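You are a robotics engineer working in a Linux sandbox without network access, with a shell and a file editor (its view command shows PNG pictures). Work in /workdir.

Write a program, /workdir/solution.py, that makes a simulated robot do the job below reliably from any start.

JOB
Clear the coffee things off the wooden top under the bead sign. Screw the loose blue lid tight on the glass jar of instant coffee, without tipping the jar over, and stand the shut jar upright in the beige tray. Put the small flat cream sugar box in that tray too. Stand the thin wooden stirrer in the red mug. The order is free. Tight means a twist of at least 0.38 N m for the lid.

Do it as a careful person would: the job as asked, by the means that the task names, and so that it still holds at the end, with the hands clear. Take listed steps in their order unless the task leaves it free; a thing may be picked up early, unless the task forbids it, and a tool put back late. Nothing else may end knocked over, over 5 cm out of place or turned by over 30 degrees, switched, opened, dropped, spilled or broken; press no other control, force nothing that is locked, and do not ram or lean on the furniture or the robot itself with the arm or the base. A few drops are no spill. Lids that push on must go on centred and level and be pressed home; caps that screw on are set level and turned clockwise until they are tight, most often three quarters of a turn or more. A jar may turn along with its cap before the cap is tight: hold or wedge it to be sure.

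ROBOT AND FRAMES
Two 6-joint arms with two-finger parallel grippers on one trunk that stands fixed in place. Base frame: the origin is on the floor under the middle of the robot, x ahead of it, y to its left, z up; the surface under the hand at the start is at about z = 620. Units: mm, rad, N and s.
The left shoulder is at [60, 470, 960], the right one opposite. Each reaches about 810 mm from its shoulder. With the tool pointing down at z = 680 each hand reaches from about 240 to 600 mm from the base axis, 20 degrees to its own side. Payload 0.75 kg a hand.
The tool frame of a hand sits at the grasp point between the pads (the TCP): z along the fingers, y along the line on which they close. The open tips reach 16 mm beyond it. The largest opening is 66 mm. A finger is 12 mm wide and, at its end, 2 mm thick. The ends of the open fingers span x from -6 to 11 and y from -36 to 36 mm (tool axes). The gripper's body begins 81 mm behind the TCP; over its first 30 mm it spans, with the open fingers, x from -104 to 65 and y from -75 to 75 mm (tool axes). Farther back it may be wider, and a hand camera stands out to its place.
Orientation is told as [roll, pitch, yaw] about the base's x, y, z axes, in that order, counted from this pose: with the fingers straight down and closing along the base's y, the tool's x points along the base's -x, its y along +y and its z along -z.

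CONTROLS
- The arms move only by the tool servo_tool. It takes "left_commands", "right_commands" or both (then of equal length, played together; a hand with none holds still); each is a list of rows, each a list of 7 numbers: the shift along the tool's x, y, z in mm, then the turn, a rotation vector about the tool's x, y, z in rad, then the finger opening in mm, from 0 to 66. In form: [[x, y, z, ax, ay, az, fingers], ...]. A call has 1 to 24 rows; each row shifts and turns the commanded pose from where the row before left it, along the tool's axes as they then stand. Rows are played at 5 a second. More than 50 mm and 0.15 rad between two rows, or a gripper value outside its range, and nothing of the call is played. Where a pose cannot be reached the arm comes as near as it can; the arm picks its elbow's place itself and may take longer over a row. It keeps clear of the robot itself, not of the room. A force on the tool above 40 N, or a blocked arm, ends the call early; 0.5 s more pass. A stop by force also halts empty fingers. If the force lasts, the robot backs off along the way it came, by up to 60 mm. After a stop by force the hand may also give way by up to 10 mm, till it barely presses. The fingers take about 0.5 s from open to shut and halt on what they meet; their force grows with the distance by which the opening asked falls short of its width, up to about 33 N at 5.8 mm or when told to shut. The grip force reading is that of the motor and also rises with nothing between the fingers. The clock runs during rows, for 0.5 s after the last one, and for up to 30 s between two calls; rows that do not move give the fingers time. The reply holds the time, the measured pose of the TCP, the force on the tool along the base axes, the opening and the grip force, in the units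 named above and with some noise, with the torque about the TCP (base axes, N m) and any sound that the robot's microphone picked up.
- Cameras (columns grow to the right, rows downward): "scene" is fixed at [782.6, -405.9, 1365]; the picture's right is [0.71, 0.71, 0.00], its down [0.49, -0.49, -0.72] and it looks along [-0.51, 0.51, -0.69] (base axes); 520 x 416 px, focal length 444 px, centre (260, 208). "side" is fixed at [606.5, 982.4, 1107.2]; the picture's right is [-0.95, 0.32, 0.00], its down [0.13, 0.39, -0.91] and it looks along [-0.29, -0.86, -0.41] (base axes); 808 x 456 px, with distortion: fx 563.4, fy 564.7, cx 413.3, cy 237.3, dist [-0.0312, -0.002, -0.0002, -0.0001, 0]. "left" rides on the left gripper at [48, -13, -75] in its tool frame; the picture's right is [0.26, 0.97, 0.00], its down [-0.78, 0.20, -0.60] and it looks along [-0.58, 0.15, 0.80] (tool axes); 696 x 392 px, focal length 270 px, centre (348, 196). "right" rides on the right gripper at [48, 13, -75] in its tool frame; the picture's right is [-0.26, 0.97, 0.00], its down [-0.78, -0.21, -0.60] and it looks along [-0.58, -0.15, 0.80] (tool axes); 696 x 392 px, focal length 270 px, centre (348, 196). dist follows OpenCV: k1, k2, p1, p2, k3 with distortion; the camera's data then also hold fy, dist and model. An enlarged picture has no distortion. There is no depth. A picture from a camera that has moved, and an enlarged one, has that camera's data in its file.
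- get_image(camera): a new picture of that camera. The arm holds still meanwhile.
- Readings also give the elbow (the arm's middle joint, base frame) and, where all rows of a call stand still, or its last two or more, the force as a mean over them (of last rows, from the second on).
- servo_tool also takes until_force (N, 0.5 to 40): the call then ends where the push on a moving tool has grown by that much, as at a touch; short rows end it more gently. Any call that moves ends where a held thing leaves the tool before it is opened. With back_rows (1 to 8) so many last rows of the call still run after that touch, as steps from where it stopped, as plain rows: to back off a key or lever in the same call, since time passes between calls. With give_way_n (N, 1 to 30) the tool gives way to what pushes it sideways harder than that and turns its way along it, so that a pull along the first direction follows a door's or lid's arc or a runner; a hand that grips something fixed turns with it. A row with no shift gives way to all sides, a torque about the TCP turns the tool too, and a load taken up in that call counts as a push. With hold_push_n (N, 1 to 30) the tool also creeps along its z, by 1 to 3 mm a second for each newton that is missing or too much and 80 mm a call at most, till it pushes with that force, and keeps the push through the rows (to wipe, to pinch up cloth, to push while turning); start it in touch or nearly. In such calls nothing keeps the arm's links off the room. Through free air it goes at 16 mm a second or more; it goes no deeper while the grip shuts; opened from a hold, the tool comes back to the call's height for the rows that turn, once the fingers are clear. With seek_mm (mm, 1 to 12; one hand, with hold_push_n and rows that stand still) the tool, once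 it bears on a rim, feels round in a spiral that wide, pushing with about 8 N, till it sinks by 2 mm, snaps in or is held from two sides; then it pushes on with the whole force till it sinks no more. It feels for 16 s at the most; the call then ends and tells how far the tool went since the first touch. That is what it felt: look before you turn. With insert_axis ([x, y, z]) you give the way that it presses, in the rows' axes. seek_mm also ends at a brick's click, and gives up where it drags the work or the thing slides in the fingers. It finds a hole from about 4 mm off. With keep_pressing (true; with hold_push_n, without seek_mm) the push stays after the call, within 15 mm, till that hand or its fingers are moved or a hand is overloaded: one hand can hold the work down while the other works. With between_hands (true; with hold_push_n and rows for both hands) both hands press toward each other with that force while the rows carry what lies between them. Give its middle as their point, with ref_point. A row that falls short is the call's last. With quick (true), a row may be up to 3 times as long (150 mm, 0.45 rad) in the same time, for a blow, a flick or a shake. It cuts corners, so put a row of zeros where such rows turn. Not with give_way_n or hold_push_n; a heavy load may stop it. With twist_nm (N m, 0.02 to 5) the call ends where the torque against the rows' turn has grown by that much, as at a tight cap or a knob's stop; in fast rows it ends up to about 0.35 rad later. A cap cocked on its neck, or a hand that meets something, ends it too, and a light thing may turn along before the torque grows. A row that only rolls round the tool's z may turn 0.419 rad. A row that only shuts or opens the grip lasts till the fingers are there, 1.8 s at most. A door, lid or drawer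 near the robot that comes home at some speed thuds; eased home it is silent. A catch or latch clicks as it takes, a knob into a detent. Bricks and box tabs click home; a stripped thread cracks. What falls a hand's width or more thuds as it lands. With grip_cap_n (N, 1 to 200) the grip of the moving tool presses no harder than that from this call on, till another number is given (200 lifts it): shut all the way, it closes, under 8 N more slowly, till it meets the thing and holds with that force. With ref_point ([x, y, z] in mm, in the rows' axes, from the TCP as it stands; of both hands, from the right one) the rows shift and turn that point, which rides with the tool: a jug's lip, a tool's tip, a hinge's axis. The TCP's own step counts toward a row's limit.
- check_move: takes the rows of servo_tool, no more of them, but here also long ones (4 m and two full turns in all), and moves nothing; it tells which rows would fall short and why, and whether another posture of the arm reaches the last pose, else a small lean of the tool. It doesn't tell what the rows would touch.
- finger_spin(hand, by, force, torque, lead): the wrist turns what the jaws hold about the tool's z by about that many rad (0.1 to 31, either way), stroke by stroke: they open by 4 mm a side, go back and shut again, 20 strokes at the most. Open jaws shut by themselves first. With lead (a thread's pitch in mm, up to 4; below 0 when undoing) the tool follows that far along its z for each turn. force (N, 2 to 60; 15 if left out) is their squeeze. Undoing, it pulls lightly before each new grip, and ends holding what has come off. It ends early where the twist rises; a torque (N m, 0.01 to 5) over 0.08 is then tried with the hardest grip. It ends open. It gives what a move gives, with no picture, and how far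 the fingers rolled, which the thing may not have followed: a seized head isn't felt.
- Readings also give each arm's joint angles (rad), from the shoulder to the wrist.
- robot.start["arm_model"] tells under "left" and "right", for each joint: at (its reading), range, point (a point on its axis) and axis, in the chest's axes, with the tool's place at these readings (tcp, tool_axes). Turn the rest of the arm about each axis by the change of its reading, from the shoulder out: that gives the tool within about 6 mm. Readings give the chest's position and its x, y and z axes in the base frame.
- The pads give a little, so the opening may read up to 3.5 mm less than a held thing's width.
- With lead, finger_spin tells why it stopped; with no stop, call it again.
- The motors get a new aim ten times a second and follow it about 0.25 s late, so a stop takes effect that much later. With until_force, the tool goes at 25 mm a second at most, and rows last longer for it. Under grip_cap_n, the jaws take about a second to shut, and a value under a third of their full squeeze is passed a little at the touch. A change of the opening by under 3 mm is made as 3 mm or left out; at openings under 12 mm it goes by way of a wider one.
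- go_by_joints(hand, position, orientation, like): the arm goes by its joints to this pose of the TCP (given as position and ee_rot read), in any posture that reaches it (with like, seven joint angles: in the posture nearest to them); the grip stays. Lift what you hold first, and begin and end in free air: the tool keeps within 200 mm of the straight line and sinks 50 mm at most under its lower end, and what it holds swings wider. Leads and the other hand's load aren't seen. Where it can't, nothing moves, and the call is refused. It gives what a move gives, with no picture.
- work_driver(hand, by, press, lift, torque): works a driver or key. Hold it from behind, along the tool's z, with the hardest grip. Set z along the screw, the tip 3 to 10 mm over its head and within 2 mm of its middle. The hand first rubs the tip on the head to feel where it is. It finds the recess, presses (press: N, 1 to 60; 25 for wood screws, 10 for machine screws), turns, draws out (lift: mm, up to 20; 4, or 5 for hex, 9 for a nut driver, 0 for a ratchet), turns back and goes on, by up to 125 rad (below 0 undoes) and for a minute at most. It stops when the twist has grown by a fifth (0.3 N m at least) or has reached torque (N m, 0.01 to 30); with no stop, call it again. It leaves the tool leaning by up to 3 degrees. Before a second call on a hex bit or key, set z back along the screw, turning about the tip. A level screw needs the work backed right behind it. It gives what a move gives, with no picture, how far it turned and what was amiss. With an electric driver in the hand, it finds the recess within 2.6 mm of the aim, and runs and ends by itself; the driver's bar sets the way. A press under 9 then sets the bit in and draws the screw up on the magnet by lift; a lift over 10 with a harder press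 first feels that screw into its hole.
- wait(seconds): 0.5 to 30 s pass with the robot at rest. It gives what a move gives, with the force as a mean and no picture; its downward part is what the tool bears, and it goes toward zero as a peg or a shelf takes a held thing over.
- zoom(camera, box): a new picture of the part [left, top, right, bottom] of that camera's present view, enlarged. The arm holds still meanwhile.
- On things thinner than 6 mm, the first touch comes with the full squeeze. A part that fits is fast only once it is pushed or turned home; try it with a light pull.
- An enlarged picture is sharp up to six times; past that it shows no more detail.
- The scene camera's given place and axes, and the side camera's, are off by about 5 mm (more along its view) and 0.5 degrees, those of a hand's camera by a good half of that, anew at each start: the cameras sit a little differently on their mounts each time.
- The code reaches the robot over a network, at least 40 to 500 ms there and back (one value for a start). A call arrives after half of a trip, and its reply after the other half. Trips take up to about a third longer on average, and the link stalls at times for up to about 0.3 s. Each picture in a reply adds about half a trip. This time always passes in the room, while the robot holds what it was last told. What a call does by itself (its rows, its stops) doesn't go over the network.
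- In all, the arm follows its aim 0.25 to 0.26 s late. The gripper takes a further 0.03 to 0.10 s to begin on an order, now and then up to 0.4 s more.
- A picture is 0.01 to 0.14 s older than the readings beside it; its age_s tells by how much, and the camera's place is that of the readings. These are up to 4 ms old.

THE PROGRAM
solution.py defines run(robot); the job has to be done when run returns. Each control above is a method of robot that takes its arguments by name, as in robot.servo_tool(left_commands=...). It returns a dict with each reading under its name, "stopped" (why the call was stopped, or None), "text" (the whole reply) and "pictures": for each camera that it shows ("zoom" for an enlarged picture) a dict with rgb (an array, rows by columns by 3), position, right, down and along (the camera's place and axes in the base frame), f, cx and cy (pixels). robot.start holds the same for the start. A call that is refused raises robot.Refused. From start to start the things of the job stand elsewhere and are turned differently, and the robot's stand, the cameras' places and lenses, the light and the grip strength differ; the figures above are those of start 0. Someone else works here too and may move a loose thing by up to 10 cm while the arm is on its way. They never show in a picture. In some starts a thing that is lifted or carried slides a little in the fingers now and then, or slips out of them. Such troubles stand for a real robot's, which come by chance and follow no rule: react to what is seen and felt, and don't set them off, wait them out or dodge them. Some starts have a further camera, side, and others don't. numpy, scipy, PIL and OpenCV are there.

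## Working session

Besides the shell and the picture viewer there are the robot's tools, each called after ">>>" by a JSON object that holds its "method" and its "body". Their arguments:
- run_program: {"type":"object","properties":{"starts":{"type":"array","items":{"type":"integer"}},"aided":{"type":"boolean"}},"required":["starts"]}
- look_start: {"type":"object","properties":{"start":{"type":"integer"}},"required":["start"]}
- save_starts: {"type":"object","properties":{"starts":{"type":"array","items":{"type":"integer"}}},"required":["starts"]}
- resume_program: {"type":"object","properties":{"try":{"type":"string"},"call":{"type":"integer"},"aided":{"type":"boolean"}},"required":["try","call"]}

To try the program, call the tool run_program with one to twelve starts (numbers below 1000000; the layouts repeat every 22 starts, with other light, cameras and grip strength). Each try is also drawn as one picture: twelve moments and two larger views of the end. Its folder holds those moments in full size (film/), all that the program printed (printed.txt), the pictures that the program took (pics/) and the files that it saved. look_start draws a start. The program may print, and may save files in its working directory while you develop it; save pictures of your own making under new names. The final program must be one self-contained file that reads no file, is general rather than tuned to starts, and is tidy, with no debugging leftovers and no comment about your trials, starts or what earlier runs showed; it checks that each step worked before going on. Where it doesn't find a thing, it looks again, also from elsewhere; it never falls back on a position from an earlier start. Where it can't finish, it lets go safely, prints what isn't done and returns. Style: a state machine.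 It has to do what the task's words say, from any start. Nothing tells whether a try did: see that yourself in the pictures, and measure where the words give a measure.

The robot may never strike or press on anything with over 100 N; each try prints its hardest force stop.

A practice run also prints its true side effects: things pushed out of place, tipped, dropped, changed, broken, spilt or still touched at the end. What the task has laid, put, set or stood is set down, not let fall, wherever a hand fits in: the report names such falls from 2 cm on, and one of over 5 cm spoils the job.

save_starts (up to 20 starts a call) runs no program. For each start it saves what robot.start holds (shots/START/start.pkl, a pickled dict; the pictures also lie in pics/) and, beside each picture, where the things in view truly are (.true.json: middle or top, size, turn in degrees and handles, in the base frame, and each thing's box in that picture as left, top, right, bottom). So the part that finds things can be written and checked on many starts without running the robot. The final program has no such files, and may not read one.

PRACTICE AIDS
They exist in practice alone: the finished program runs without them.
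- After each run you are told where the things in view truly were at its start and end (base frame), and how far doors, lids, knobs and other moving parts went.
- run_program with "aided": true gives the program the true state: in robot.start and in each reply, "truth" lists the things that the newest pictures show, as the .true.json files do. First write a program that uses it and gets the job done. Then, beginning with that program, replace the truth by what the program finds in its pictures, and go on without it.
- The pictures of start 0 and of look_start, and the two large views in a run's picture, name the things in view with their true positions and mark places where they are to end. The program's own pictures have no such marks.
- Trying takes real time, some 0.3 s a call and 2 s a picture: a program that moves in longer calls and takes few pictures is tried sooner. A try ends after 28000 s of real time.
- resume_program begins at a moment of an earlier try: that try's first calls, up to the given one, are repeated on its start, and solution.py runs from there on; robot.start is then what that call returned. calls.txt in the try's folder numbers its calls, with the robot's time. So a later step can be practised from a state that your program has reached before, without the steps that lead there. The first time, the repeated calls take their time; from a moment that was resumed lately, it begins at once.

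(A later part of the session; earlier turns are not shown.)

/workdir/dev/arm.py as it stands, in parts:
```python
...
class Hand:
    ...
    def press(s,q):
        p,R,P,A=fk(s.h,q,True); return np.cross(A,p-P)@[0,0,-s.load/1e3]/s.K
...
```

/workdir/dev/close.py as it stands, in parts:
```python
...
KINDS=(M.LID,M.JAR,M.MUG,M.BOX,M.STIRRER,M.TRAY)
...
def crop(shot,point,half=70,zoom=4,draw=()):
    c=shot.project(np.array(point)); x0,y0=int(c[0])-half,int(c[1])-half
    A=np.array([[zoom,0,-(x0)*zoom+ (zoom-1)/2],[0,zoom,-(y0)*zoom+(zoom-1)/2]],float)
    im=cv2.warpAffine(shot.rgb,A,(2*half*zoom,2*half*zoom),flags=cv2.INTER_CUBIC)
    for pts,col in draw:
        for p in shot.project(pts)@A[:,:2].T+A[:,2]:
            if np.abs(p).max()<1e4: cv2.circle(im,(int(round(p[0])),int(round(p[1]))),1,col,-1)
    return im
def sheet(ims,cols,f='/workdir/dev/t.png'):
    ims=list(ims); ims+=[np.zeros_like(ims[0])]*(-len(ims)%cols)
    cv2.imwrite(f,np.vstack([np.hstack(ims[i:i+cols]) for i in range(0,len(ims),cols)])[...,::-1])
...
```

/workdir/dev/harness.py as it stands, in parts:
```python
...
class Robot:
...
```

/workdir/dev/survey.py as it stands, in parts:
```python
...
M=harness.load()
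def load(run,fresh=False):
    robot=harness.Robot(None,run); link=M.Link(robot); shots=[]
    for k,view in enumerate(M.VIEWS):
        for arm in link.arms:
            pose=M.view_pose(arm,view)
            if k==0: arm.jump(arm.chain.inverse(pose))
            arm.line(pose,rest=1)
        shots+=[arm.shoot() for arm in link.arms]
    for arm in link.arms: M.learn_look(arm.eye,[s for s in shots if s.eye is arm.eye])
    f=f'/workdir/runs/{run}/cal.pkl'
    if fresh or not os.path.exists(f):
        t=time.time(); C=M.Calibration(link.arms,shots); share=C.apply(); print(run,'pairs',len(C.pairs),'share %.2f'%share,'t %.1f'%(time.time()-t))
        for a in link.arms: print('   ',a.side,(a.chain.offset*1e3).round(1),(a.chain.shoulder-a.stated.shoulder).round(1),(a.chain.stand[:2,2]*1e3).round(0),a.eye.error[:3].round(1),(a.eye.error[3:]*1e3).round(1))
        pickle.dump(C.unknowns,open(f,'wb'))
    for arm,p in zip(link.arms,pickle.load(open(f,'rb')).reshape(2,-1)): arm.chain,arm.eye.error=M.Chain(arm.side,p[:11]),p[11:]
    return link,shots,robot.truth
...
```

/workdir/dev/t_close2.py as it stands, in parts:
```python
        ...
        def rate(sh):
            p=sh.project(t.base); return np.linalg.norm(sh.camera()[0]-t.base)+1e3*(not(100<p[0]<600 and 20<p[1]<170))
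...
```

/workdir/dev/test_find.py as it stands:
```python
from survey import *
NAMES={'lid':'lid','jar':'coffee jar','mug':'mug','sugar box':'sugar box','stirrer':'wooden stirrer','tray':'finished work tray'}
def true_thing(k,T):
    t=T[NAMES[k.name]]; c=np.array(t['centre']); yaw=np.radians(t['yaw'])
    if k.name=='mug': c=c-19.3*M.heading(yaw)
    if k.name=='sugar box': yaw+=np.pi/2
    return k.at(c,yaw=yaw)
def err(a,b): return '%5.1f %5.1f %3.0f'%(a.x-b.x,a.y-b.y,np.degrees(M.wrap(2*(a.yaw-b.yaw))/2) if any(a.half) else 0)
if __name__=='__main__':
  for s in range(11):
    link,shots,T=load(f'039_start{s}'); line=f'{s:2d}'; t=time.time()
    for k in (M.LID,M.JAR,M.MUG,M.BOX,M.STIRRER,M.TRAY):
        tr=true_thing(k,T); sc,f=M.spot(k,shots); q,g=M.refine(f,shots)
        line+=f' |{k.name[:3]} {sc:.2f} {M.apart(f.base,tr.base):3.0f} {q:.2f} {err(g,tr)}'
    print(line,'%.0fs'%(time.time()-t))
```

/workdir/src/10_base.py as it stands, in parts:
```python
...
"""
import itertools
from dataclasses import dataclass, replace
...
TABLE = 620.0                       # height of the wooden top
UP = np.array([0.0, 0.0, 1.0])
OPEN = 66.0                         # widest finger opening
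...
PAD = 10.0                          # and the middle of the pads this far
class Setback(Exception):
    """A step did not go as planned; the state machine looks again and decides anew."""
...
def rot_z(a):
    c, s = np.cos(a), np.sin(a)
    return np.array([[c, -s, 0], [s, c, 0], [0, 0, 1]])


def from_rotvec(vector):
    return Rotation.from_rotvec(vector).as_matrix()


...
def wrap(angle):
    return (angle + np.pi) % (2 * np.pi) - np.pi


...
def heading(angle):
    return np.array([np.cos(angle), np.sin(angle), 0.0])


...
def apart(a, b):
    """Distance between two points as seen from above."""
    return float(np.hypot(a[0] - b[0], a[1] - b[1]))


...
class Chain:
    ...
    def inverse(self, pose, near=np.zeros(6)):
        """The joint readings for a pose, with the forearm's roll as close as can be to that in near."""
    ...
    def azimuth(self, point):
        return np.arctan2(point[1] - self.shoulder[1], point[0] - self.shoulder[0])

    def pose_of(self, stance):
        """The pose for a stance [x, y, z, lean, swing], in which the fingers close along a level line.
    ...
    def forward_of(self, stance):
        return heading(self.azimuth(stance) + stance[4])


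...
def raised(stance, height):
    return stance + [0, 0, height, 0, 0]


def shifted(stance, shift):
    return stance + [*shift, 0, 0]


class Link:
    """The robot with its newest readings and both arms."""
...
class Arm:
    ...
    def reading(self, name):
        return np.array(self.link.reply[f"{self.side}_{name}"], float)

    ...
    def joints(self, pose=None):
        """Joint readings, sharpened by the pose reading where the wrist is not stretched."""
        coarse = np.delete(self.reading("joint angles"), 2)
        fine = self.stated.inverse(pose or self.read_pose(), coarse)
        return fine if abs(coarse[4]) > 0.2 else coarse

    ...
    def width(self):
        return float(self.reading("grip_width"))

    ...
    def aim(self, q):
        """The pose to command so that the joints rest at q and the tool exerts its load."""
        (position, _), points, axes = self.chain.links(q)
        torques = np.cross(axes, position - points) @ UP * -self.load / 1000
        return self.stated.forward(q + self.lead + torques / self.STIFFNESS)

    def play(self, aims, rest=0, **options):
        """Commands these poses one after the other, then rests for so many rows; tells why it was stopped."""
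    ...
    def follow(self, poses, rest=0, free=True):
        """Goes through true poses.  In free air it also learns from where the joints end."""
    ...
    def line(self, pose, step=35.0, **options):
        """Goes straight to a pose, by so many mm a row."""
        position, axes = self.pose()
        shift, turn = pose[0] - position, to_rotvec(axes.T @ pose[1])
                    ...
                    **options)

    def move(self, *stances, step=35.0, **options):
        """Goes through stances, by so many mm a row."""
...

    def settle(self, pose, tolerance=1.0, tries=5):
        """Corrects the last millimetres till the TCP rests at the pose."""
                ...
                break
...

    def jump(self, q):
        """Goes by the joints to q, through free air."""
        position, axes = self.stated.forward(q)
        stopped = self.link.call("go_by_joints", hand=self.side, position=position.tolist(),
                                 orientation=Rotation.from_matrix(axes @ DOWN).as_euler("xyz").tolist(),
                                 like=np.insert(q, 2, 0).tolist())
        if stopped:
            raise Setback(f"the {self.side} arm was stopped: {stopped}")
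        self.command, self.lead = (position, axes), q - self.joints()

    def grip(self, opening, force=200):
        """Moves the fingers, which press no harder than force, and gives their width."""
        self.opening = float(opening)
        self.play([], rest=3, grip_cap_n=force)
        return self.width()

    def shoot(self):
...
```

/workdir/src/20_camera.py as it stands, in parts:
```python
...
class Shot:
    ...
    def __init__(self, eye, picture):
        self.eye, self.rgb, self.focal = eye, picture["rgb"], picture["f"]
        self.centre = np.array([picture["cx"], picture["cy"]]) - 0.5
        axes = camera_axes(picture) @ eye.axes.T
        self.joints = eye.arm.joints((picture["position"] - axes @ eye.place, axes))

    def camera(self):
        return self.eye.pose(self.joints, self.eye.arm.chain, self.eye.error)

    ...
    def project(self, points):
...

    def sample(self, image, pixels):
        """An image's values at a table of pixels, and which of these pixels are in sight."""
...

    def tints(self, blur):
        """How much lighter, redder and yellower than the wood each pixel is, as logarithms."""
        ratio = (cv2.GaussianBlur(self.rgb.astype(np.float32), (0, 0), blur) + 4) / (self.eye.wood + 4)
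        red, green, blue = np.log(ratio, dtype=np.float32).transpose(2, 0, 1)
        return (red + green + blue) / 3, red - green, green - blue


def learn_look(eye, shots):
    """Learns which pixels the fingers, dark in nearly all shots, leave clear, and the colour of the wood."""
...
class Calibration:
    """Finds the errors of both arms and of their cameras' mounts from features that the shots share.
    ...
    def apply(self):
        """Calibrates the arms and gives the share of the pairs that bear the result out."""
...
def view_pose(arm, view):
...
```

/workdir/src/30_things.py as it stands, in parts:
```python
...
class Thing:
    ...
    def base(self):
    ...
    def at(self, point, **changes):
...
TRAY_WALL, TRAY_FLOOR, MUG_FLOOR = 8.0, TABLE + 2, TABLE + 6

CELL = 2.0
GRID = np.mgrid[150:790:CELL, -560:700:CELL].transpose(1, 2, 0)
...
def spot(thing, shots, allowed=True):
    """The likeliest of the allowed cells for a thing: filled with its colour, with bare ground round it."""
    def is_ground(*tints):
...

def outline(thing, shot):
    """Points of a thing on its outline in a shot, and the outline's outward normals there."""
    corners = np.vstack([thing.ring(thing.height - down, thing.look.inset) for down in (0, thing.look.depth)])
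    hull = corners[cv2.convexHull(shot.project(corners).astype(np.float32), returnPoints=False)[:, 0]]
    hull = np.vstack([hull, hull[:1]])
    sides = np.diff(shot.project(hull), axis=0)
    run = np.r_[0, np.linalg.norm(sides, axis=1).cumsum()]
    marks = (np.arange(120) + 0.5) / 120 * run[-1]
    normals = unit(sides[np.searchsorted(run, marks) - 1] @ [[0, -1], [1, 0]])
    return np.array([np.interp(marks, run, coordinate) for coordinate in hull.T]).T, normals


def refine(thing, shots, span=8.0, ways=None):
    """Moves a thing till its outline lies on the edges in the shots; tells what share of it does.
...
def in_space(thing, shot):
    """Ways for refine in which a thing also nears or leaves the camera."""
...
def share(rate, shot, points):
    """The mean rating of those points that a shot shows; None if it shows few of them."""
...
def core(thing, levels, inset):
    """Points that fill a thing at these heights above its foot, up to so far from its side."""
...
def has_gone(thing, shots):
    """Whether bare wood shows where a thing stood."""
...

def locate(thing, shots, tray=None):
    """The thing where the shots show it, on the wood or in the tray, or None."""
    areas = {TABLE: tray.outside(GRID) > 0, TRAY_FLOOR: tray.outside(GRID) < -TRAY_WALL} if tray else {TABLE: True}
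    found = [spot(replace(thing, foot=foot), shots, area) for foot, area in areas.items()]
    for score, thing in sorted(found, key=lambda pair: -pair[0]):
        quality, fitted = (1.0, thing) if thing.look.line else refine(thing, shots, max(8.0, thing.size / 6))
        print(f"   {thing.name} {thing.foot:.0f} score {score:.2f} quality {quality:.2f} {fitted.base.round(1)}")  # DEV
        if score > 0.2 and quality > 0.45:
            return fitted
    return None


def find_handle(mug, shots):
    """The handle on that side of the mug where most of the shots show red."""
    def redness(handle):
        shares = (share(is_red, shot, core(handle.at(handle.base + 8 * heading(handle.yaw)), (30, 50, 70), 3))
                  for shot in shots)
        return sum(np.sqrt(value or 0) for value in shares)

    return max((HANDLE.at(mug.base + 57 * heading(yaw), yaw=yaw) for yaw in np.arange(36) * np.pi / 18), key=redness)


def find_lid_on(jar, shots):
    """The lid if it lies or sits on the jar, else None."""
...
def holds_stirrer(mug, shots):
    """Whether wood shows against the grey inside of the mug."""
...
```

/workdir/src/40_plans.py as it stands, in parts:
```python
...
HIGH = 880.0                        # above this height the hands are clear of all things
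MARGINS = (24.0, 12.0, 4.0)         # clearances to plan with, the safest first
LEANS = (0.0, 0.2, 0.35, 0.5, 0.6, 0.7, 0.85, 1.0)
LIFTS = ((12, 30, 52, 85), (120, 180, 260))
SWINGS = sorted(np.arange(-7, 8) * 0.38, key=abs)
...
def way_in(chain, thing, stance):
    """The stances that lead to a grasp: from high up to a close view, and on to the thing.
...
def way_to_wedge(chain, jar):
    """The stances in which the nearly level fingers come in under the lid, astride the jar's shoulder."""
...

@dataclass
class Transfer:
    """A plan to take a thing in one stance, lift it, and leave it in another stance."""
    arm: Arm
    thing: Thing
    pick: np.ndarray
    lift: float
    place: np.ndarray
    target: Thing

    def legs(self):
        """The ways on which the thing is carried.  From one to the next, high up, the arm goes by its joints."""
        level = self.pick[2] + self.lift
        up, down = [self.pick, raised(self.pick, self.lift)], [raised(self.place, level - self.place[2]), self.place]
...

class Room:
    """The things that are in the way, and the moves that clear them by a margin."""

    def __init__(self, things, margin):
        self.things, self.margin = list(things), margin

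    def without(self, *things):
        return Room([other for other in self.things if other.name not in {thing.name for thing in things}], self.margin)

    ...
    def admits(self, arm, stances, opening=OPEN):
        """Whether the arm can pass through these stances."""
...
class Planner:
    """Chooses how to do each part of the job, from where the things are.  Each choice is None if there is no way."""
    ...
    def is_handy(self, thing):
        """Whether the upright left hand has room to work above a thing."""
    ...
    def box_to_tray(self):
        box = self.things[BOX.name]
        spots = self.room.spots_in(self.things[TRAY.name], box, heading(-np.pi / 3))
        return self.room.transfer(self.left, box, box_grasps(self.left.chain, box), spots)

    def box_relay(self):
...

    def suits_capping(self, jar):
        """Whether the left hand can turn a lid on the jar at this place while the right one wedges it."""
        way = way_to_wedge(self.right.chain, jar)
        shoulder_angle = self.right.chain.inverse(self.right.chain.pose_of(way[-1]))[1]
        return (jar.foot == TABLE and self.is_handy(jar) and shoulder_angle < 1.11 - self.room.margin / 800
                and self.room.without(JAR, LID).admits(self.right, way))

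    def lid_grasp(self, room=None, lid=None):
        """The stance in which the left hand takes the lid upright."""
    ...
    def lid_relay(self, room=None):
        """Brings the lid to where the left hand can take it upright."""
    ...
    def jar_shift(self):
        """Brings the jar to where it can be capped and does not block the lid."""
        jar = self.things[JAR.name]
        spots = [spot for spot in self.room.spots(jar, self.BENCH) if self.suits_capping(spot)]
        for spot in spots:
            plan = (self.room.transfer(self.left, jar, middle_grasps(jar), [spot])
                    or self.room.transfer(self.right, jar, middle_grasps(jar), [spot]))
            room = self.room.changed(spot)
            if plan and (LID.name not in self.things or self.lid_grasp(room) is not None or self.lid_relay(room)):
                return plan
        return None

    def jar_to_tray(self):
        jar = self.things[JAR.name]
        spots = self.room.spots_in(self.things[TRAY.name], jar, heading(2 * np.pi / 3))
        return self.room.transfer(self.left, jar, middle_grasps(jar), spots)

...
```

```bash
cd /workdir; python3 - <<'EOF'
s=open('src/10_base.py').read()
s=s.replace('''    def jump(self, q):
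        """Goes by the joints to q, through free air."""
        position, axes = self.stated.forward(q)
''','''    def press(self, poses, load, **options):
        """Goes through true poses while bearing on something with a load; tells why it was stopped."""
        q, aims = self.joints(), []
        for pose, self.load in zip(poses, np.broadcast_to(load, len(poses))):
            q = self.chain.inverse(pose, q)
            aims.append(self.aim(q))
        return self.play(aims, **options)

    def jump(self, pose):
        """Goes by the joints to a pose, through free air."""
        q = self.chain.inverse(pose)
        position, axes = self.stated.forward(q)
''')
s=s.replace('''    def grip(self, opening''','''    def go(self, stance):
        self.jump(self.chain.pose_of(stance))

    def grip(self, opening''')
open('src/10_base.py','w').write(s)

s=open('src/40_plans.py').read()
s=s.replace("LIFTS = ((12, 30, 52, 85), (120, 180, 260))","LIFTS = ((18, 34, 58, 85), (120, 190, 260))")
s=s.replace('''class Room:''','''@dataclass
class Capping:
    """A plan to take the lid in this stance and screw it on the jar."""
    pick: np.ndarray


@dataclass
class Tightening:
    """A plan to take the lid on the jar in this stance, wedge the jar and turn the lid tight."""
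    pick: np.ndarray


class Room:''')
s=s.replace('''        box = self.things[BOX.name]
        spots = [spot for spot in self.room.spots(box, self.BENCH)
                 if self.is_handy(spot) and apart(spot.base, box.base) > 40]
''','''        box = self.things[BOX.name]
        spots = [spot for spot in self.room.spots(box, self.BENCH)
                 if self.is_handy(spot) and apart(box.base, self.BENCH) > apart(spot.base, self.BENCH) + 25]
''')
s=s.replace('''    def suits_capping(self, jar):
        """Whether the left hand can turn a lid on the jar at this place while the right one wedges it."""
''','''    def suits_capping(self, jar, margin):
        """Whether the left hand can turn a lid on the jar at this place while the right one wedges it."""
''').replace('''        return (jar.foot == TABLE and self.is_handy(jar) and shoulder_angle < 1.11 - self.room.margin / 800
                and self.room.without(JAR, LID).admits(self.right, way))''','''        return (jar.foot == TABLE and apart(jar.base, self.left.chain.shoulder) < 540 - margin
                and shoulder_angle < 1.11 - margin / 800
                and Room(self.room.things, margin).without(JAR, LID).admits(self.right, way))''')
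s=s.replace("if self.suits_capping(spot)]","if self.suits_capping(spot, self.room.margin)]")
s=s.replace('''    def jar_to_tray(self):''','''    def lid_to_jar(self):
        """The next step toward a tight lid."""
        jar = self.things[JAR.name]
        if not self.suits_capping(jar, self.room.margin / 2 - 3):
            return self.jar_shift()
        if LID.name not in self.things:
            swing = self.right.chain.azimuth(jar.base) - self.left.chain.azimuth(jar.base) - 0.75
            return Tightening(np.array([jar.x, jar.y, jar.foot + jar.grip.height, 0.0, swing]))
        pick = self.lid_grasp()
        return Capping(pick) if pick is not None else self.lid_relay() or self.jar_shift()

    def jar_to_tray(self):''')
open('src/40_plans.py','w').write(s)
EOF
cat > src/50_skills.py <<'EOF'


# ------------------------------------------------------------------------------------------------------ skills

REST = {"left": np.array([300, 400, 960, 0.45, -0.97]), "right": np.array([330, -330, 960, 0.45, 0.85])}
TIGHT = 0.55                        # N m; the twist to reach, well over the 0.38 asked for


def taken_along(chain, stance, before, after):
    """The stance for a thing that stands a little differently than was thought."""
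    turn = after.yaw - before.yaw
    pads = after.base + rot_z(turn) @ (stance[:3] - before.base)
    return np.array([*pads, stance[3], stance[4] + turn + chain.azimuth(stance) - chain.azimuth(pads)])


def turned(pose, centre, angle):
    """A pose after a turn about the upright through centre."""
    return centre + rot_z(angle) @ (pose[0] - centre), rot_z(angle) @ pose[1]


class Hands:
    """What the hands can do with the things as these were last seen.  A skill that fails raises Setback."""

    def __init__(self, link):
        self.link, self.things = link, {}
        self.left, self.right = link.arms
        self.borne = None               # the plan that would put back what a hand has lifted

    def watch(self, *held):
        """Makes sure that the bigger things still stand where they were seen."""
        shots = [arm.shoot() for arm in self.link.arms]
        for name in {JAR.name, MUG.name, TRAY.name} - {thing.name for thing in held}:
            print("   watch", name, [share(is_wood, s, core(self.things[name], np.array([0.2, 0.8]) * min(self.things[name].height, 95), 9)) for s in shots])  # DEV
            if has_gone(self.things[name], shots):
                raise Setback(f"the {name} has been moved")

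    @staticmethod
    def look_at(thing, shots, span, ways=None):
        quality, seen = refine(thing, shots, span, ways)
        print(f"   look {thing.name} q {quality:.2f} d {(seen.base - thing.base).round(1)} tilt {seen.roll:.3f} {seen.pitch:.3f}")  # DEV
        if quality < 0.4:
            raise Setback(f"the {thing.name} is not where it was expected")
        return seen

    @staticmethod
    def holds(arm, thing):
        return thing.grip.widths[0] < arm.width() < thing.grip.widths[1]

    def take(self, arm, thing, stance):
        """Grasps a thing after a close look at it; gives the thing as seen and the stance as taken."""
        gate, view, _, _ = way_in(arm.chain, thing, stance)
        arm.opening = thing.grip.opening
        arm.go(gate)
        self.watch()
        arm.move(view, rest=1)
        seen = self.look_at(thing, [arm.shoot()], 12)
        stance = taken_along(arm.chain, stance, thing, seen)
        entry = way_in(arm.chain, seen, stance)[2]
        arm.move(entry, step=20)
        arm.settle(arm.chain.pose_of(entry))
        if thing.is_round: refine_dev = refine(seen, [arm.shoot()], 5); print("   entry", refine_dev[0], (refine_dev[1].base - seen.base).round(1))  # DEV
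        arm.move(stance, step=5, free=False)
        print("   at grasp", (arm.stance() - stance).round(2), arm.reading("force"))  # DEV
        arm.grip(0, thing.grip.force)
        print("   width", arm.width(), arm.reading("grip_force"))  # DEV
        if not self.holds(arm, thing):
            raise Setback(f"the fingers missed the {thing.name}")
        return seen, stance

    def lift(self, arm, thing, level):
        arm.load = -thing.grip.weight
        stance = arm.stance()
        arm.move(raised(stance, level - stance[2]), step=8 if thing.grip.weight else 25)
        if not self.holds(arm, thing):
            raise Setback(f"the {thing.name} slipped out of the fingers")

    def bring(self, plan):
        """Lifts what the hand holds and takes it to above its place."""
        level = plan.pick[2] + plan.lift
        self.lift(plan.arm, plan.thing, level)
        above = raised(plan.place, level - plan.place[2])
        if level > HIGH:
            plan.arm.go(above)
        else:
            plan.arm.move(above, step=20)
        if not self.holds(plan.arm, plan.thing):
            raise Setback(f"the {plan.thing.name} slipped out of the fingers")

    def set_down(self, arm, stance):
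        arm.move(raised(stance, 10), step=18)
        arm.settle(arm.chain.pose_of(raised(stance, 10)), tolerance=2.5, tries=2)
        self.borne, arm.load = None, 0.0
        arm.move(raised(stance, -1), step=3, rest=1, free=False)
        print("   set down", (arm.stance() - stance).round(2), arm.reading("force"))  # DEV

    def withdraw(self, arm, opening=OPEN):
        """Lets go, draws the hand back along its fingers, lifts it and sends it to its rest."""
        arm.load = 0.0
        if arm.opening < opening:
            arm.grip(opening)
        stance = arm.stance()
        if stance[2] < HIGH - 10:
            back = shifted(stance, -45 * arm.pose()[1][:, 2])
            arm.move(back, step=12, free=False)
            arm.move(raised(back, max(0.0, HIGH - back[2])))
        arm.go(REST[arm.side])
        if arm.opening < OPEN:
            arm.grip(OPEN)

    def transfer(self, plan):
        seen, pick = self.take(plan.arm, plan.thing, plan.pick)
        self.borne = Transfer(plan.arm, seen, pick, plan.lift, pick, seen)
        self.bring(plan)
        self.watch(plan.thing)
        self.set_down(plan.arm, plan.place)
        self.withdraw(plan.arm, plan.thing.grip.opening)

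    def let_go(self):
        """Puts back what is still held, and brings both hands to rest."""
        plan, self.borne = self.borne, None
        if plan and self.holds(plan.arm, plan.thing):
            self.bring(plan)
            self.set_down(plan.arm, plan.place)
        for arm in (self.right, self.left):
            self.withdraw(arm, plan.thing.grip.opening if plan else OPEN)

    # The lid

    def cap(self, plan):
        """Takes the lid, hooks it over the jar's rim and runs it down the thread."""
        arm, jar = self.left, self.things[JAR.name]
        lid, pick = self.take(arm, self.things[LID.name], plan.pick)
        self.borne = Transfer(arm, lid, pick, 865 - pick[2], pick, lid)
        self.lift(arm, lid, 865)
        over = np.array([jar.x, jar.y, 865, 0, 2.65])
        forward, shots = arm.chain.forward_of(over), []
        for side in (-1, 1):
            arm.move(shifted(over, 10 * forward + 75 * side * np.cross(UP, forward)), step=25, rest=1)
            shots.append(arm.shoot())
        jar = self.look_at(jar, shots, 12)
        arm.move(np.array([jar.x, jar.y, 830, 0, 2.65]), step=20, rest=1)
        hold = self.measure_hold(arm)
        self.hook(arm, jar, hold)
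        self.borne = None
        self.run_down(arm, hold)
        self.withdraw(arm)

    def measure_hold(self, arm):
        """The middle of the held lid's mouth, and the lid's axes, in the tool's axes."""
        shot = arm.shoot()
        position, axes = arm.pose()
        mouth = position + (PAD + LID.grip.height) * axes[:, 2]
        lid = LID.at(mouth, foot=mouth[2])
        lid = self.look_at(lid, [shot], 9, in_space(lid, shot))
        if not self.holds(arm, lid):
            raise Setback("the lid slipped out of the fingers")
        return axes.T @ (lid.base - position), axes.T @ lid.axes

    @staticmethod
    def hook(arm, jar, hold):
        """Dips one edge of the lid beside the rim, draws it against the neck and levels the lid over the neck."""
        outward = heading(arm.chain.azimuth(jar.base))
        level = arm.pose()[1] @ hold[1]
        level = rot_z(np.arctan2(level[1, 0], level[0, 0]))

        def pose(tilt, aside, depth):
            axes = from_rotvec(-tilt * outward) @ level @ hold[1].T
            mouth = jar.top + aside * np.cross(UP, outward) + UP * (30 * np.sin(tilt) - depth)
            return mouth - axes @ hold[0], axes

        arm.line(pose(0.25, 7, -3), step=12)
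        arm.settle(pose(0.25, 7, -3))
        dip = [(0.25, 7, depth) for depth in (0, 3, 5)]
        draw = [(0.25, aside, 5) for aside in np.linspace(7, -4, 6)]
        flatten = [(0.25 * (1 - part), -4, 5 + 2 * part) for part in np.linspace(0, 1, 8)]
        arm.follow([pose(*step) for step in dip + draw + flatten], free=False)
        arm.follow([pose(0, *step) for step in ((-2, 8), (0, 10), (0, 13), (0, 16), (0, 19))], rest=1, free=False)
        position, axes = arm.pose()
        depth = jar.top[2] - (position + axes @ hold[0])[2]
        print("   hooked depth %.1f" % depth, (position - pose(0, 0, 19)[0]).round(1), arm.reading("force"))  # DEV
        if depth < 15:
            raise Setback("the lid did not go over the neck")

    @staticmethod
    def run_down(arm, hold):
        """Presses the lid down and turns it till the jar turns along."""
        start = arm.pose()
        centre = start[0] + start[1] @ hold[0]
        arm.press([start] * 3, (5, 10, 15))
        print("   pressed", (arm.pose()[0] - start[0]).round(1), arm.reading("force"))  # DEV
        poses = [turned((start[0] - UP * min(3.0, 0.64 * angle), start[1]), centre, -angle)
                 for angle in np.linspace(0.1, 5.3, 44)]
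        stopped = arm.press(poses, 15)
        print("   run down", (arm.pose()[0] - poses[-1][0]).round(1), arm.reading("force"), arm.reading("ft_torque"), (arm.joints() - arm.chain.inverse(poses[-1]) - arm.lead).round(3))  # DEV
        if stopped:
            raise Setback(f"the left arm was stopped: {stopped}")
        arm.press([poses[-1]] * 2, (7, 0))

    def tighten(self, plan):
        """Holds the lid, wedges the jar with the other hand and turns the lid till the twist says that it is tight."""
        gate, near, _, _ = way_to_wedge(self.right.chain, self.things[JAR.name])
        self.right.go(gate)
        jar, pick = self.take(self.left, self.things[JAR.name], plan.pick)
        try:
            wedge = self.wedge(jar)
            self.twist(jar, pick, wedge)
        finally:
            self.right.load = 0.0
            self.right.move(*way_to_wedge(self.right.chain, jar)[:1:-1], step=6, free=False)
            self.right.move(near, gate, step=20)
        self.withdraw(self.right)
        self.withdraw(self.left)

    def wedge(self, jar):
        """Sets the right hand's open fingers on the jar's shoulder, clear of the lid, and gives that pose."""
        arm = self.right
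        arm.move(*way_to_wedge(arm.chain, jar)[1:3], step=15, rest=1)
        shot = arm.shoot()
        jar = self.look_at(jar, [shot], 6, np.eye(6)[:3])
        _, _, entry, astride = way_to_wedge(arm.chain, jar)
        arm.move(shifted(entry, 20 * arm.chain.forward_of(entry)), step=7)
        arm.settle(arm.chain.pose_of(shifted(entry, 20 * arm.chain.forward_of(entry))))
        arm.move(astride, step=5, free=False)
        print("   astride", (arm.stance() - astride).round(1), arm.reading("force"))  # DEV
        arm.move(raised(astride, -6), step=2, free=False)
        print("   down", (arm.stance() - astride).round(1), arm.reading("force"))  # DEV
        return arm.chain.pose_of(raised(astride, -6))

    def twist(self, jar, pick, wedge):
        left = self.left
        for _ in range(12):
            start = left.pose()
            left.press([start] * 3, (6, 12, 18))
            stopped = self.right.press([wedge] * 3, (4, 8, 12), rest=1)
            print("   wedged", (self.right.pose()[0] - wedge[0]).round(1), self.right.reading("force"), stopped)  # DEV
            stopped = stopped or left.press([turned(start, jar.base, -0.02 * row) for row in range(1, 25)], 18,
                                            twist_nm=TIGHT)
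            print("   twist %.3f" % (pick[4] - left.stance()[4]), left.reading("ft_torque"), self.right.reading("force"), stopped)  # DEV
            if stopped and "torque" in stopped:
                return
            if stopped:
                raise Setback(f"tightening was stopped: {stopped}")
            left.press([left.pose()], 0)
            left.grip(OPEN)
            left.move(pick, free=False)
            left.grip(0)
        raise Setback("the lid does not get tight")
EOF
cat > src/60_job.py <<'EOF'


# ----------------------------------------------------------------------------------------------- state machine

class Job:
    """The state machine.  Each state is a method that returns the next state, or None at the end."""
    TRIES = 7                           # for each kind of step
    SETBACKS = 25                       # in all

    def __init__(self, robot):
        self.link = Link(robot)
        self.hands = Hands(self.link)
        self.things = {}
        self.calibrated = False
        self.tight = False
        self.plan = None
        self.tries = Counter()

    def run(self):
        state = self.calibrate
        while state:
            try:
                state = state()
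            except Setback as setback:
                print(f"Setback: {setback}.")
                self.tries[Setback] += 1
                state = self.recover if self.tries[Setback] <= self.SETBACKS else self.give_up

    def photograph(self, views):
        shots = []
        for number, view in enumerate(views):
            for arm in self.link.arms:
                if number == 0:
                    arm.jump(view_pose(arm, view))
                arm.line(view_pose(arm, view), rest=1)
            shots += [arm.shoot() for arm in self.link.arms]
        return shots

    def recognise(self, shots):
        """Finds the things in the shots and tells whether it found them all."""
        tray = locate(TRAY, shots)
        jar, mug = locate(JAR, shots, tray), locate(MUG, shots)
        lid = (jar and find_lid_on(jar, shots)) or locate(LID, shots, tray)
        shut = bool(jar and lid and jar.foot + 130 < lid.foot < jar.foot + 149)
        if mug and holds_stirrer(mug, shots):
            stirrer = STIRRER.at(mug.base, foot=MUG_FLOOR)
        else:
            stirrer = locate(STIRRER, shots, tray)
        if shut:
            jar, lid = SHUT_JAR.at(lid.base, foot=jar.foot), None
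        found = [tray, jar, mug, mug and find_handle(mug, shots), lid, locate(BOX, shots, tray), stirrer]
        self.things = self.hands.things = {thing.name: thing for thing in found if thing}
        return len(self.things) + shut == len(found)

    def undone(self):
        """The parts of the job that the last look did not show to be done."""
        def is_at(thing, foot):
            return thing.name in self.things and self.things[thing.name].foot == foot

        parts = {"screw the lid tight": self.tight and LID.name not in self.things,
                 "stand the jar in the tray": is_at(JAR, TRAY_FLOOR),
                 "put the sugar box in the tray": is_at(BOX, TRAY_FLOOR),
                 "stand the stirrer in the mug": is_at(STIRRER, MUG_FLOOR)}
        return [part for part, done in parts.items() if not done]

    def choices(self):
        """The kinds of step that are due, each with a margin to plan it with, the most welcome first."""
        things = self.things
        if not {JAR.name, MUG.name, TRAY.name} <= set(things):
            return
        box_due = BOX.name in things and things[BOX.name].foot != TRAY_FLOOR
        shut = things[JAR.name].height == SHUT_JAR.height
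        if box_due:
            yield from itertools.product([Planner.box_to_tray], MARGINS[:2])
        if not (shut and self.tight) and (shut or LID.name in things):
            yield from itertools.product([Planner.lid_to_jar], MARGINS)
        elif shut and things[JAR.name].foot != TRAY_FLOOR:
            yield from itertools.product([Planner.jar_to_tray], MARGINS)
        if box_due:
            yield from itertools.product([Planner.box_relay, Planner.box_to_tray], MARGINS)
        if STIRRER.name in things and things[STIRRER.name].foot != MUG_FLOOR:
            yield from itertools.product([Planner.stirrer_to_mug], MARGINS)

    # The states

    def calibrate(self):
        shots = self.photograph(VIEWS)
        for arm in self.link.arms:
            learn_look(arm.eye, [shot for shot in shots if shot.eye is arm.eye])
        if Calibration(self.link.arms, shots).apply() < 0.6:
            raise Setback("the pictures do not fit together")
        self.calibrated = True
        return self.decide if self.recognise(shots) else self.survey

    def survey(self):
        """Looks at the top again, and from further places as long as a thing is missing."""
        shots = []
        for views in (VIEWS[:4], VIEWS[4:]):
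            shots += self.photograph(views)
            if self.recognise(shots):
                break
        return self.decide

    def decide(self):
        for arm in self.link.arms:
            arm.go(REST[arm.side])
        for step, margin in self.choices():
            self.plan = self.tries[step] < self.TRIES and step(Planner(self.link, self.things, margin))
            if self.plan:
                print("STEP", self.link.reply["time_s"], step.__name__, margin, type(self.plan).__name__, self.plan.pick.round(2), *([self.plan.arm.side, self.plan.thing.name, self.plan.lift, self.plan.place.round(2)] if isinstance(self.plan, Transfer) else []))  # DEV
                self.tries[step] += 1
                return {Transfer: self.transfer, Capping: self.cap, Tightening: self.tighten}[type(self.plan)]
        return self.finish

    def transfer(self):
        self.hands.transfer(self.plan)
        return self.survey

    def cap(self):
        self.tight = False
        self.hands.cap(self.plan)
        return self.survey

    def tighten(self):
        self.hands.tighten(self.plan)
        self.tight = True
        return self.survey

    def recover(self):
        self.hands.let_go()
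        return self.survey if self.calibrated else self.calibrate

    def give_up(self):
        with contextlib.suppress(Setback):
            self.hands.let_go()
        return self.finish

    def finish(self):
        undone = self.undone()
        print("Not done: " + "; ".join(undone) + "." if undone else "The job is done.")


def run(robot):
    Job(robot).run()
EOF
sed -i 's/^import itertools$/import contextlib\nimport itertools\nfrom collections import Counter/' src/10_base.py
sed -i 's/arm.jump(arm.chain.inverse(pose))/arm.jump(pose)/' dev/survey.py
cat > solution.py <<'EOF'
import sys; sys.path.insert(0,'/workdir/dev')
import harness, numpy as np
def run(robot):
    np.set_printoptions(suppress=True,linewidth=200)
    harness.load().run(harness.Robot(robot))
EOF
cd dev; rm -f ../runs/039*/cal.pkl; cat > t_rec.py <<'EOF'
from close import *
for s in range(11):
    link,shots,T=load(f'039_start{s}'); J=M.Job.__new__(M.Job); J.hands=M.Hands(link); t=time.time()
    ok=J.recognise(shots[:8]); print(s,ok,'%.0fs'%(time.time()-t),'handle err %.0f'%np.degrees(M.wrap(J.things['handle'].yaw-np.radians(T['mug']['yaw']))), [round(M.apart(J.things[k.name].base,true_thing(k,T).base)) if k.name in J.things else None for k in KINDS])
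EOF
python3 t_rec.py | grep -v 'left\|right' | awk '{printf "%s", $0; if ($0 ~ /^[0-9]/) print ""}' | sed 's/score //g; s/quality //g; s/\[[ 0-9.-]*\]  */ /g; s/   */ /g'
```

```text
039_start0 pairs 9413 share 0.82 t 6.6
 tray 620 0.66 0.32 jar 620 0.53 1.00 mug 620 0.47 0.72 lid on jar 0.08 lid 620 0.72 0.84 in mug [0.0, 0.0, None, 0.0, None, None, None, 0.0] stirrer 620 0.91 0.96 sugar box 620 0.82 0.99 [617. 191.6 620. ]0 False 14s handle err 2 [1, 3, 2, 3, 2, None]
039_start1 pairs 10832 share 0.83 t 7.1
 tray 620 0.68 0.78 jar 620 0.61 1.00 mug 620 0.56 0.86 lid on jar 0.19 lid 620 0.69 0.89 in mug [None, None, 0.0, 0.0, 0.0, None, None, None] stirrer 620 0.91 1.00 sugar box 620 0.89 0.99 [440.8 -6.4 620. ]1 True 22s handle err 1 [4, 5, 3, 5, 2, 9]
039_start2 pairs 8731 share 0.81 t 6.5
 tray 620 0.65 0.75 jar 620 0.65 1.00 mug 620 0.52 0.82 lid on jar 0.08 lid 620 0.80 0.94 in mug [None, 0.0, 0.0, 0.0, None, 0.0, None, None] stirrer 620 0.93 1.00 sugar box 620 0.75 0.97 [520.1 97.4 620. ]2 True 19s handle err 2 [5, 6, 7, 4, 6, 4]
039_start3 pairs 10632 share 0.84 t 6.3
 tray 620 0.66 0.69 jar 620 0.66 1.00 mug 620 0.54 0.31 lid on jar 0.00 lid 620 0.65 0.80 stirrer 620 0.87 1.00 sugar box 620 0.86 1.00 [409.4 105.1 620. ]Traceback (most recent call last):
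  File "/workdir/dev/t_rec.py", line 4, in <module>
    ok=J.recognise(shots[:8]); print(s,ok,'%.0fs'%(time.time()-t),'handle err %.0f'%np.degrees(M.wrap(J.things['handle'].yaw-np.radians(T['mug']['yaw']))), [round(M.apart(J.things[k.name].base,true_thing(k,T).base)) if k.name in J.things else None for k in KINDS])
                                                                                                      ~~~~~~~~^^^^^^^^^^
KeyError: 'handle'
```

```bash
cd /workdir/dev; cat > t_prof.py <<'EOF'
from close import *
import cProfile,pstats
link,shots,T=load('039_start1'); J=M.Job.__new__(M.Job); J.hands=M.Hands(link)
cProfile.run('J.recognise(shots[:8])','/tmp/p'); pstats.Stats('/tmp/p').sort_stats('cumtime').print_stats(16)
EOF
python3 t_prof.py | grep -A18 ncalls | cut -c1-130
```

```text
   ncalls  tottime  percall  cumtime  percall filename:lineno(function)
        1    0.000    0.000   22.171   22.171 {built-in method builtins.exec}
        1    0.000    0.000   22.170   22.170 <string>:1(<module>)
        1    0.000    0.000   22.170   22.170 main.py:1326(recognise)
        6    0.012    0.002   19.220    3.203 main.py:745(locate)
       10    0.093    0.009   18.162    1.816 main.py:654(spot)
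      788    0.131    0.000   13.653    0.017 main.py:647(average)
     2364    0.042    0.000   13.522    0.006 main.py:649(<genexpr>)
     1576   13.429    0.009   13.429    0.009 {filter2D}
       32    0.643    0.020    4.040    0.126 main.py:635(plan_view)
      600    2.039    0.003    3.315    0.006 main.py:379(tints)
      299    0.000    0.000    2.565    0.009 {built-in method builtins.max}
        1    0.000    0.000    2.565    2.565 main.py:757(find_handle)
       36    0.000    0.000    2.563    0.071 main.py:759(redness)
       36    0.000    0.000    2.563    0.071 {built-in method builtins.sum}
      324    0.002    0.000    2.562    0.008 main.py:762(<genexpr>)
      324    0.003    0.000    2.560    0.008 main.py:760(<genexpr>)
```

```bash
cd /workdir; python3 - <<'EOF'
s=open('src/30_things.py').read()
a=s.index('CELL = 2.0'); b=s.index('def outline(')
s=s[:a]+'''CELL = 3.0
GRID = np.mgrid[150:790:CELL, -560:700:CELL].transpose(1, 2, 0)


def plan_view(shots, rate, level):
    """The mean rating that the shots give each cell of the grid at that height; near shots count more."""
    total, count = np.zeros(GRID.shape[:2], np.float32), np.full(GRID.shape[:2], 1e-6, np.float32)
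    points = np.dstack([GRID, np.full(GRID.shape[:2], level)])
    for shot in shots:
        rating, seen = shot.sample(rate(*shot.tints(1.0)), shot.project(points))
        weight = seen * np.minimum(1, 400 / np.linalg.norm(points - shot.camera()[0], axis=-1)) ** 3
        total += rating * weight
        count += weight
    return total / count


def average(view, mask):
    """The mean of a plan view over a mask, for each place of the mask."""
    return cv2.filter2D(view, -1, (mask / mask.sum()).astype(np.float32), borderType=cv2.BORDER_CONSTANT).clip(0)


def spot(thing, shots, tray=None):
    """The likeliest place of a thing and its score: filled with its colour, with bare ground round it."""
    def ground_view(is_ground):
        return plan_view(shots, lambda *tints: is_ground(*tints) * (1 - thing.look.body(*tints)), TABLE)

    levels = np.linspace(0, min(thing.height, 110), 3) if thing.height > 20 else [thing.height / 2]
    body = np.mean([plan_view(shots, thing.look.body, TABLE + level) for level in levels], axis=0)
    ground = np.where(tray.outside(GRID) < 0, ground_view(is_beige), ground_view(is_wood)) if tray else ground_view(is_wood)
    reach = (thing.size + 24) // CELL * CELL
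    cells = np.mgrid[-reach:reach + 1:CELL, -reach:reach + 1:CELL].transpose(1, 2, 0)
    allowed = (GRID[..., 0] > 220) & (GRID[..., 0] < 730)
    best = 0.0, thing
    for yaw in [0.0] if thing.is_round else np.arange(0, np.pi, np.pi / 40):
        outside = thing.at((0, 0), yaw=yaw).outside(cells)
        around = (outside > 4) & (outside < 20)
        one_side = cells @ heading(yaw + np.pi / 2)[:2] > 0
        sides = [around & one_side, around & ~one_side] if thing.height < 20 else [around]
        score = average(body, outside < 0) * np.sqrt(np.min([average(ground, side) for side in sides], axis=0))
        cell = np.unravel_index((score * allowed).argmax(), score.shape)
        if score[cell] > best[0]:
            foot = TRAY_FLOOR if tray and tray.outside(GRID[cell]) < 0 else TABLE
            best = float(score[cell]), thing.at(GRID[cell], yaw=yaw, foot=foot)
    return best


'''+s[b:]
a=s.index('def locate('); b=s.index('def find_handle(')
s=s[:a]+'''def locate(thing, shots, tray=None):
    """The thing where the shots show it, on the wood or in the tray, or None."""
    score, thing = spot(thing, shots, tray)
    quality, thing = (1.0, thing) if thing.look.line else refine(thing, shots, max(8.0, 0.6 * thing.height, thing.size / 4))
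    print(f"   {thing.name} {thing.foot:.0f} score {score:.2f} quality {quality:.2f} {thing.base.round(1)}")  # DEV
    return thing if score > 0.2 and quality > 0.45 else None


'''+s[b:]
open('src/30_things.py','w').write(s)
s=open('src/20_camera.py').read()
s=s.replace('''        ratio = (cv2.GaussianBlur(self.rgb.astype(np.float32), (0, 0), blur) + 4) / (self.eye.wood + 4)
        red, green, blue = np.log(ratio, dtype=np.float32).transpose(2, 0, 1)
        return (red + green + blue) / 3, red - green, green - blue
''','''        if blur not in self.known_tints:
            ratio = (cv2.GaussianBlur(self.rgb.astype(np.float32), (0, 0), blur) + 4) / (self.eye.wood + 4)
            red, green, blue = np.log(ratio, dtype=np.float32).transpose(2, 0, 1)
            self.known_tints[blur] = (red + green + blue) / 3, red - green, green - blue
        return self.known_tints[blur]
''').replace('''axes @ eye.place, axes))
''','''axes @ eye.place, axes))
        self.known_tints = {}
''')
open('src/20_camera.py','w').write(s)
EOF
cd dev; cat > fmt.sh <<'EOF'
grep -v '^  *left \[\|^  *right \[\|pairs' | awk '{printf "%s", $0; if ($0 ~ /^[0-9]/) print ""}' | sed 's/score //g; s/quality //g; s/\[[ 0-9.-]*\]\([ 0-9]\)/ \1/g; s/   */ /g; s/ 620 / /g; s/None, //g; s/, None//g'
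EOF
python3 t_rec.py | bash fmt.sh
```

```text
 tray 0.66 0.34 jar 0.53 1.00 mug 0.47 0.74 lid on jar 0.08 lid 0.72 0.84 in mug [0.0, 0.0, 0.0, 0.0] stirrer 0.88 0.96 sugar box 0.82 0.99 0 False 4s handle err 2 [1, 2, 2, 3, 2]
 tray 0.68 0.77 jar 0.61 1.00 mug 0.56 0.85 lid on jar 0.19 lid 0.69 0.89 in mug [0.0, 0.0, 0.0] stirrer 0.93 1.00 sugar box 0.88 0.99 1 True 4s handle err 1 [4, 5, 3, 5, 2, 9]
 tray 0.65 0.75 jar 0.64 1.00 mug 0.52 0.79 lid on jar 0.08 lid 0.80 0.94 in mug [0.0, 0.0, 0.0, 0.0] stirrer 0.92 1.00 sugar box 0.75 0.97 2 True 4s handle err 2 [5, 5, 8, 4, 6, 4]
 tray 0.66 0.69 jar 0.64 1.00 mug 0.55 0.84 lid on jar 0.00 lid 0.65 0.79 in mug [0.0, 0.0, 0.0, 0.0] stirrer 0.88 1.00 sugar box 0.86 1.00 3 True 4s handle err -4 [4, 4, 6, 2, 7, 4]
 tray 0.66 0.84 jar 0.66 1.00 mug 0.55 0.82 lid on jar 0.01 lid 0.79 0.95 in mug [0.0, 0.0, 0.0, 0.0] stirrer 0.96 1.00 sugar box 0.84 0.99 4 True 4s handle err 2 [2, 4, 6, 2, 3, 1]
 tray 0.69 0.36 jar 0.57 1.00 mug 0.43 0.84 lid on jar 0.09 lid 0.75 0.97 in mug [0.0, 0.0, 0.0] stirrer 0.81 0.89 sugar box 0.80 0.97 5 False 4s handle err 0 [6, 6, 11, 10, 6]
 tray 0.70 0.84 jar 0.64 1.00 mug 0.49 0.76 lid on jar 0.03 lid 0.77 0.94 in mug [0.0, 0.0, 0.0, 0.0] stirrer 0.94 1.00 sugar box 0.93 0.98 6 True 4s handle err 166 [6, 11, 4, 7, 7, 4]
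 tray 0.67 0.80 jar 0.55 1.00 mug 0.42 0.85 lid on jar 0.09 lid 0.67 0.83 in mug [0.0, 0.0, 0.0, 0.0] stirrer 0.72 1.00 sugar box 0.81 0.97 7 True 4s handle err 4 [5, 2, 3, 5, 5, 5]
 tray 0.68 0.81 jar 0.66 1.00 mug 0.43 0.86 lid on jar 0.11 lid 0.74 0.93 in mug [0.0, 0.0] stirrer 0.92 1.00 sugar box 0.79 1.00 8 True 4s handle err -3 [7, 6, 9, 7, 8, 5]
 tray 0.67 0.88 jar 0.52 1.00 mug 0.44 0.85 lid on jar 0.03 lid 0.81 0.95 in mug [0.0, 0.0, 0.0] stirrer 0.94 1.00 sugar box 0.71 0.90 9 True 4s handle err -1 [6, 4, 5, 6, 7, 5]
 tray 0.63 0.76 jar 0.62 1.00 mug 0.58 0.88 lid on jar 0.02 lid 0.80 1.00 in mug [0.0, 0.0] stirrer 0.91 1.00 sugar box 0.71 0.88 10 True 4s handle err 0 [3, 9, 8, 5, 5, 3]
```

```bash
cd /workdir/dev; cat > t_tray.py <<'EOF'
from close import *
rows=[]
for s,k in ((0,M.TRAY),(5,M.TRAY),(6,M.MUG)):
    link,shots,T=load(f'039_start{s}'); shots=shots[:8]
    sc,t=M.spot(k,shots); q,g=M.refine(t,shots,40); print(err(t,true_thing(k,T)),err(g,true_thing(k,T)))
    best=sorted(shots,key=lambda sh:np.linalg.norm(sh.project(g.top)-[348,90]))[:2]
    for sh in best:
        half=168 if k is M.TRAY else 56; z=168//half
        rows.append(crop(sh,g.top,half,z,[(M.outline(g,sh)[0][::2],(255,0,0))]))
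        r=k.look.edge(*sh.tints(.7)); keep=sh.rgb; sh.rgb=np.dstack([(r*255).astype(np.uint8)]*3); rows.append(crop(sh,g.top,half,z,[(M.outline(g,sh)[0][::2],(255,0,0))])); sh.rgb=keep
sheet(rows,4)
EOF
python3 t_tray.py
```

```text
 29.0 -11.0 -86  41.3  10.2 -89
 14.0 -40.0  87  31.0 -42.7  89
 -3.2  -2.0   0  -3.2  -2.9   0
```

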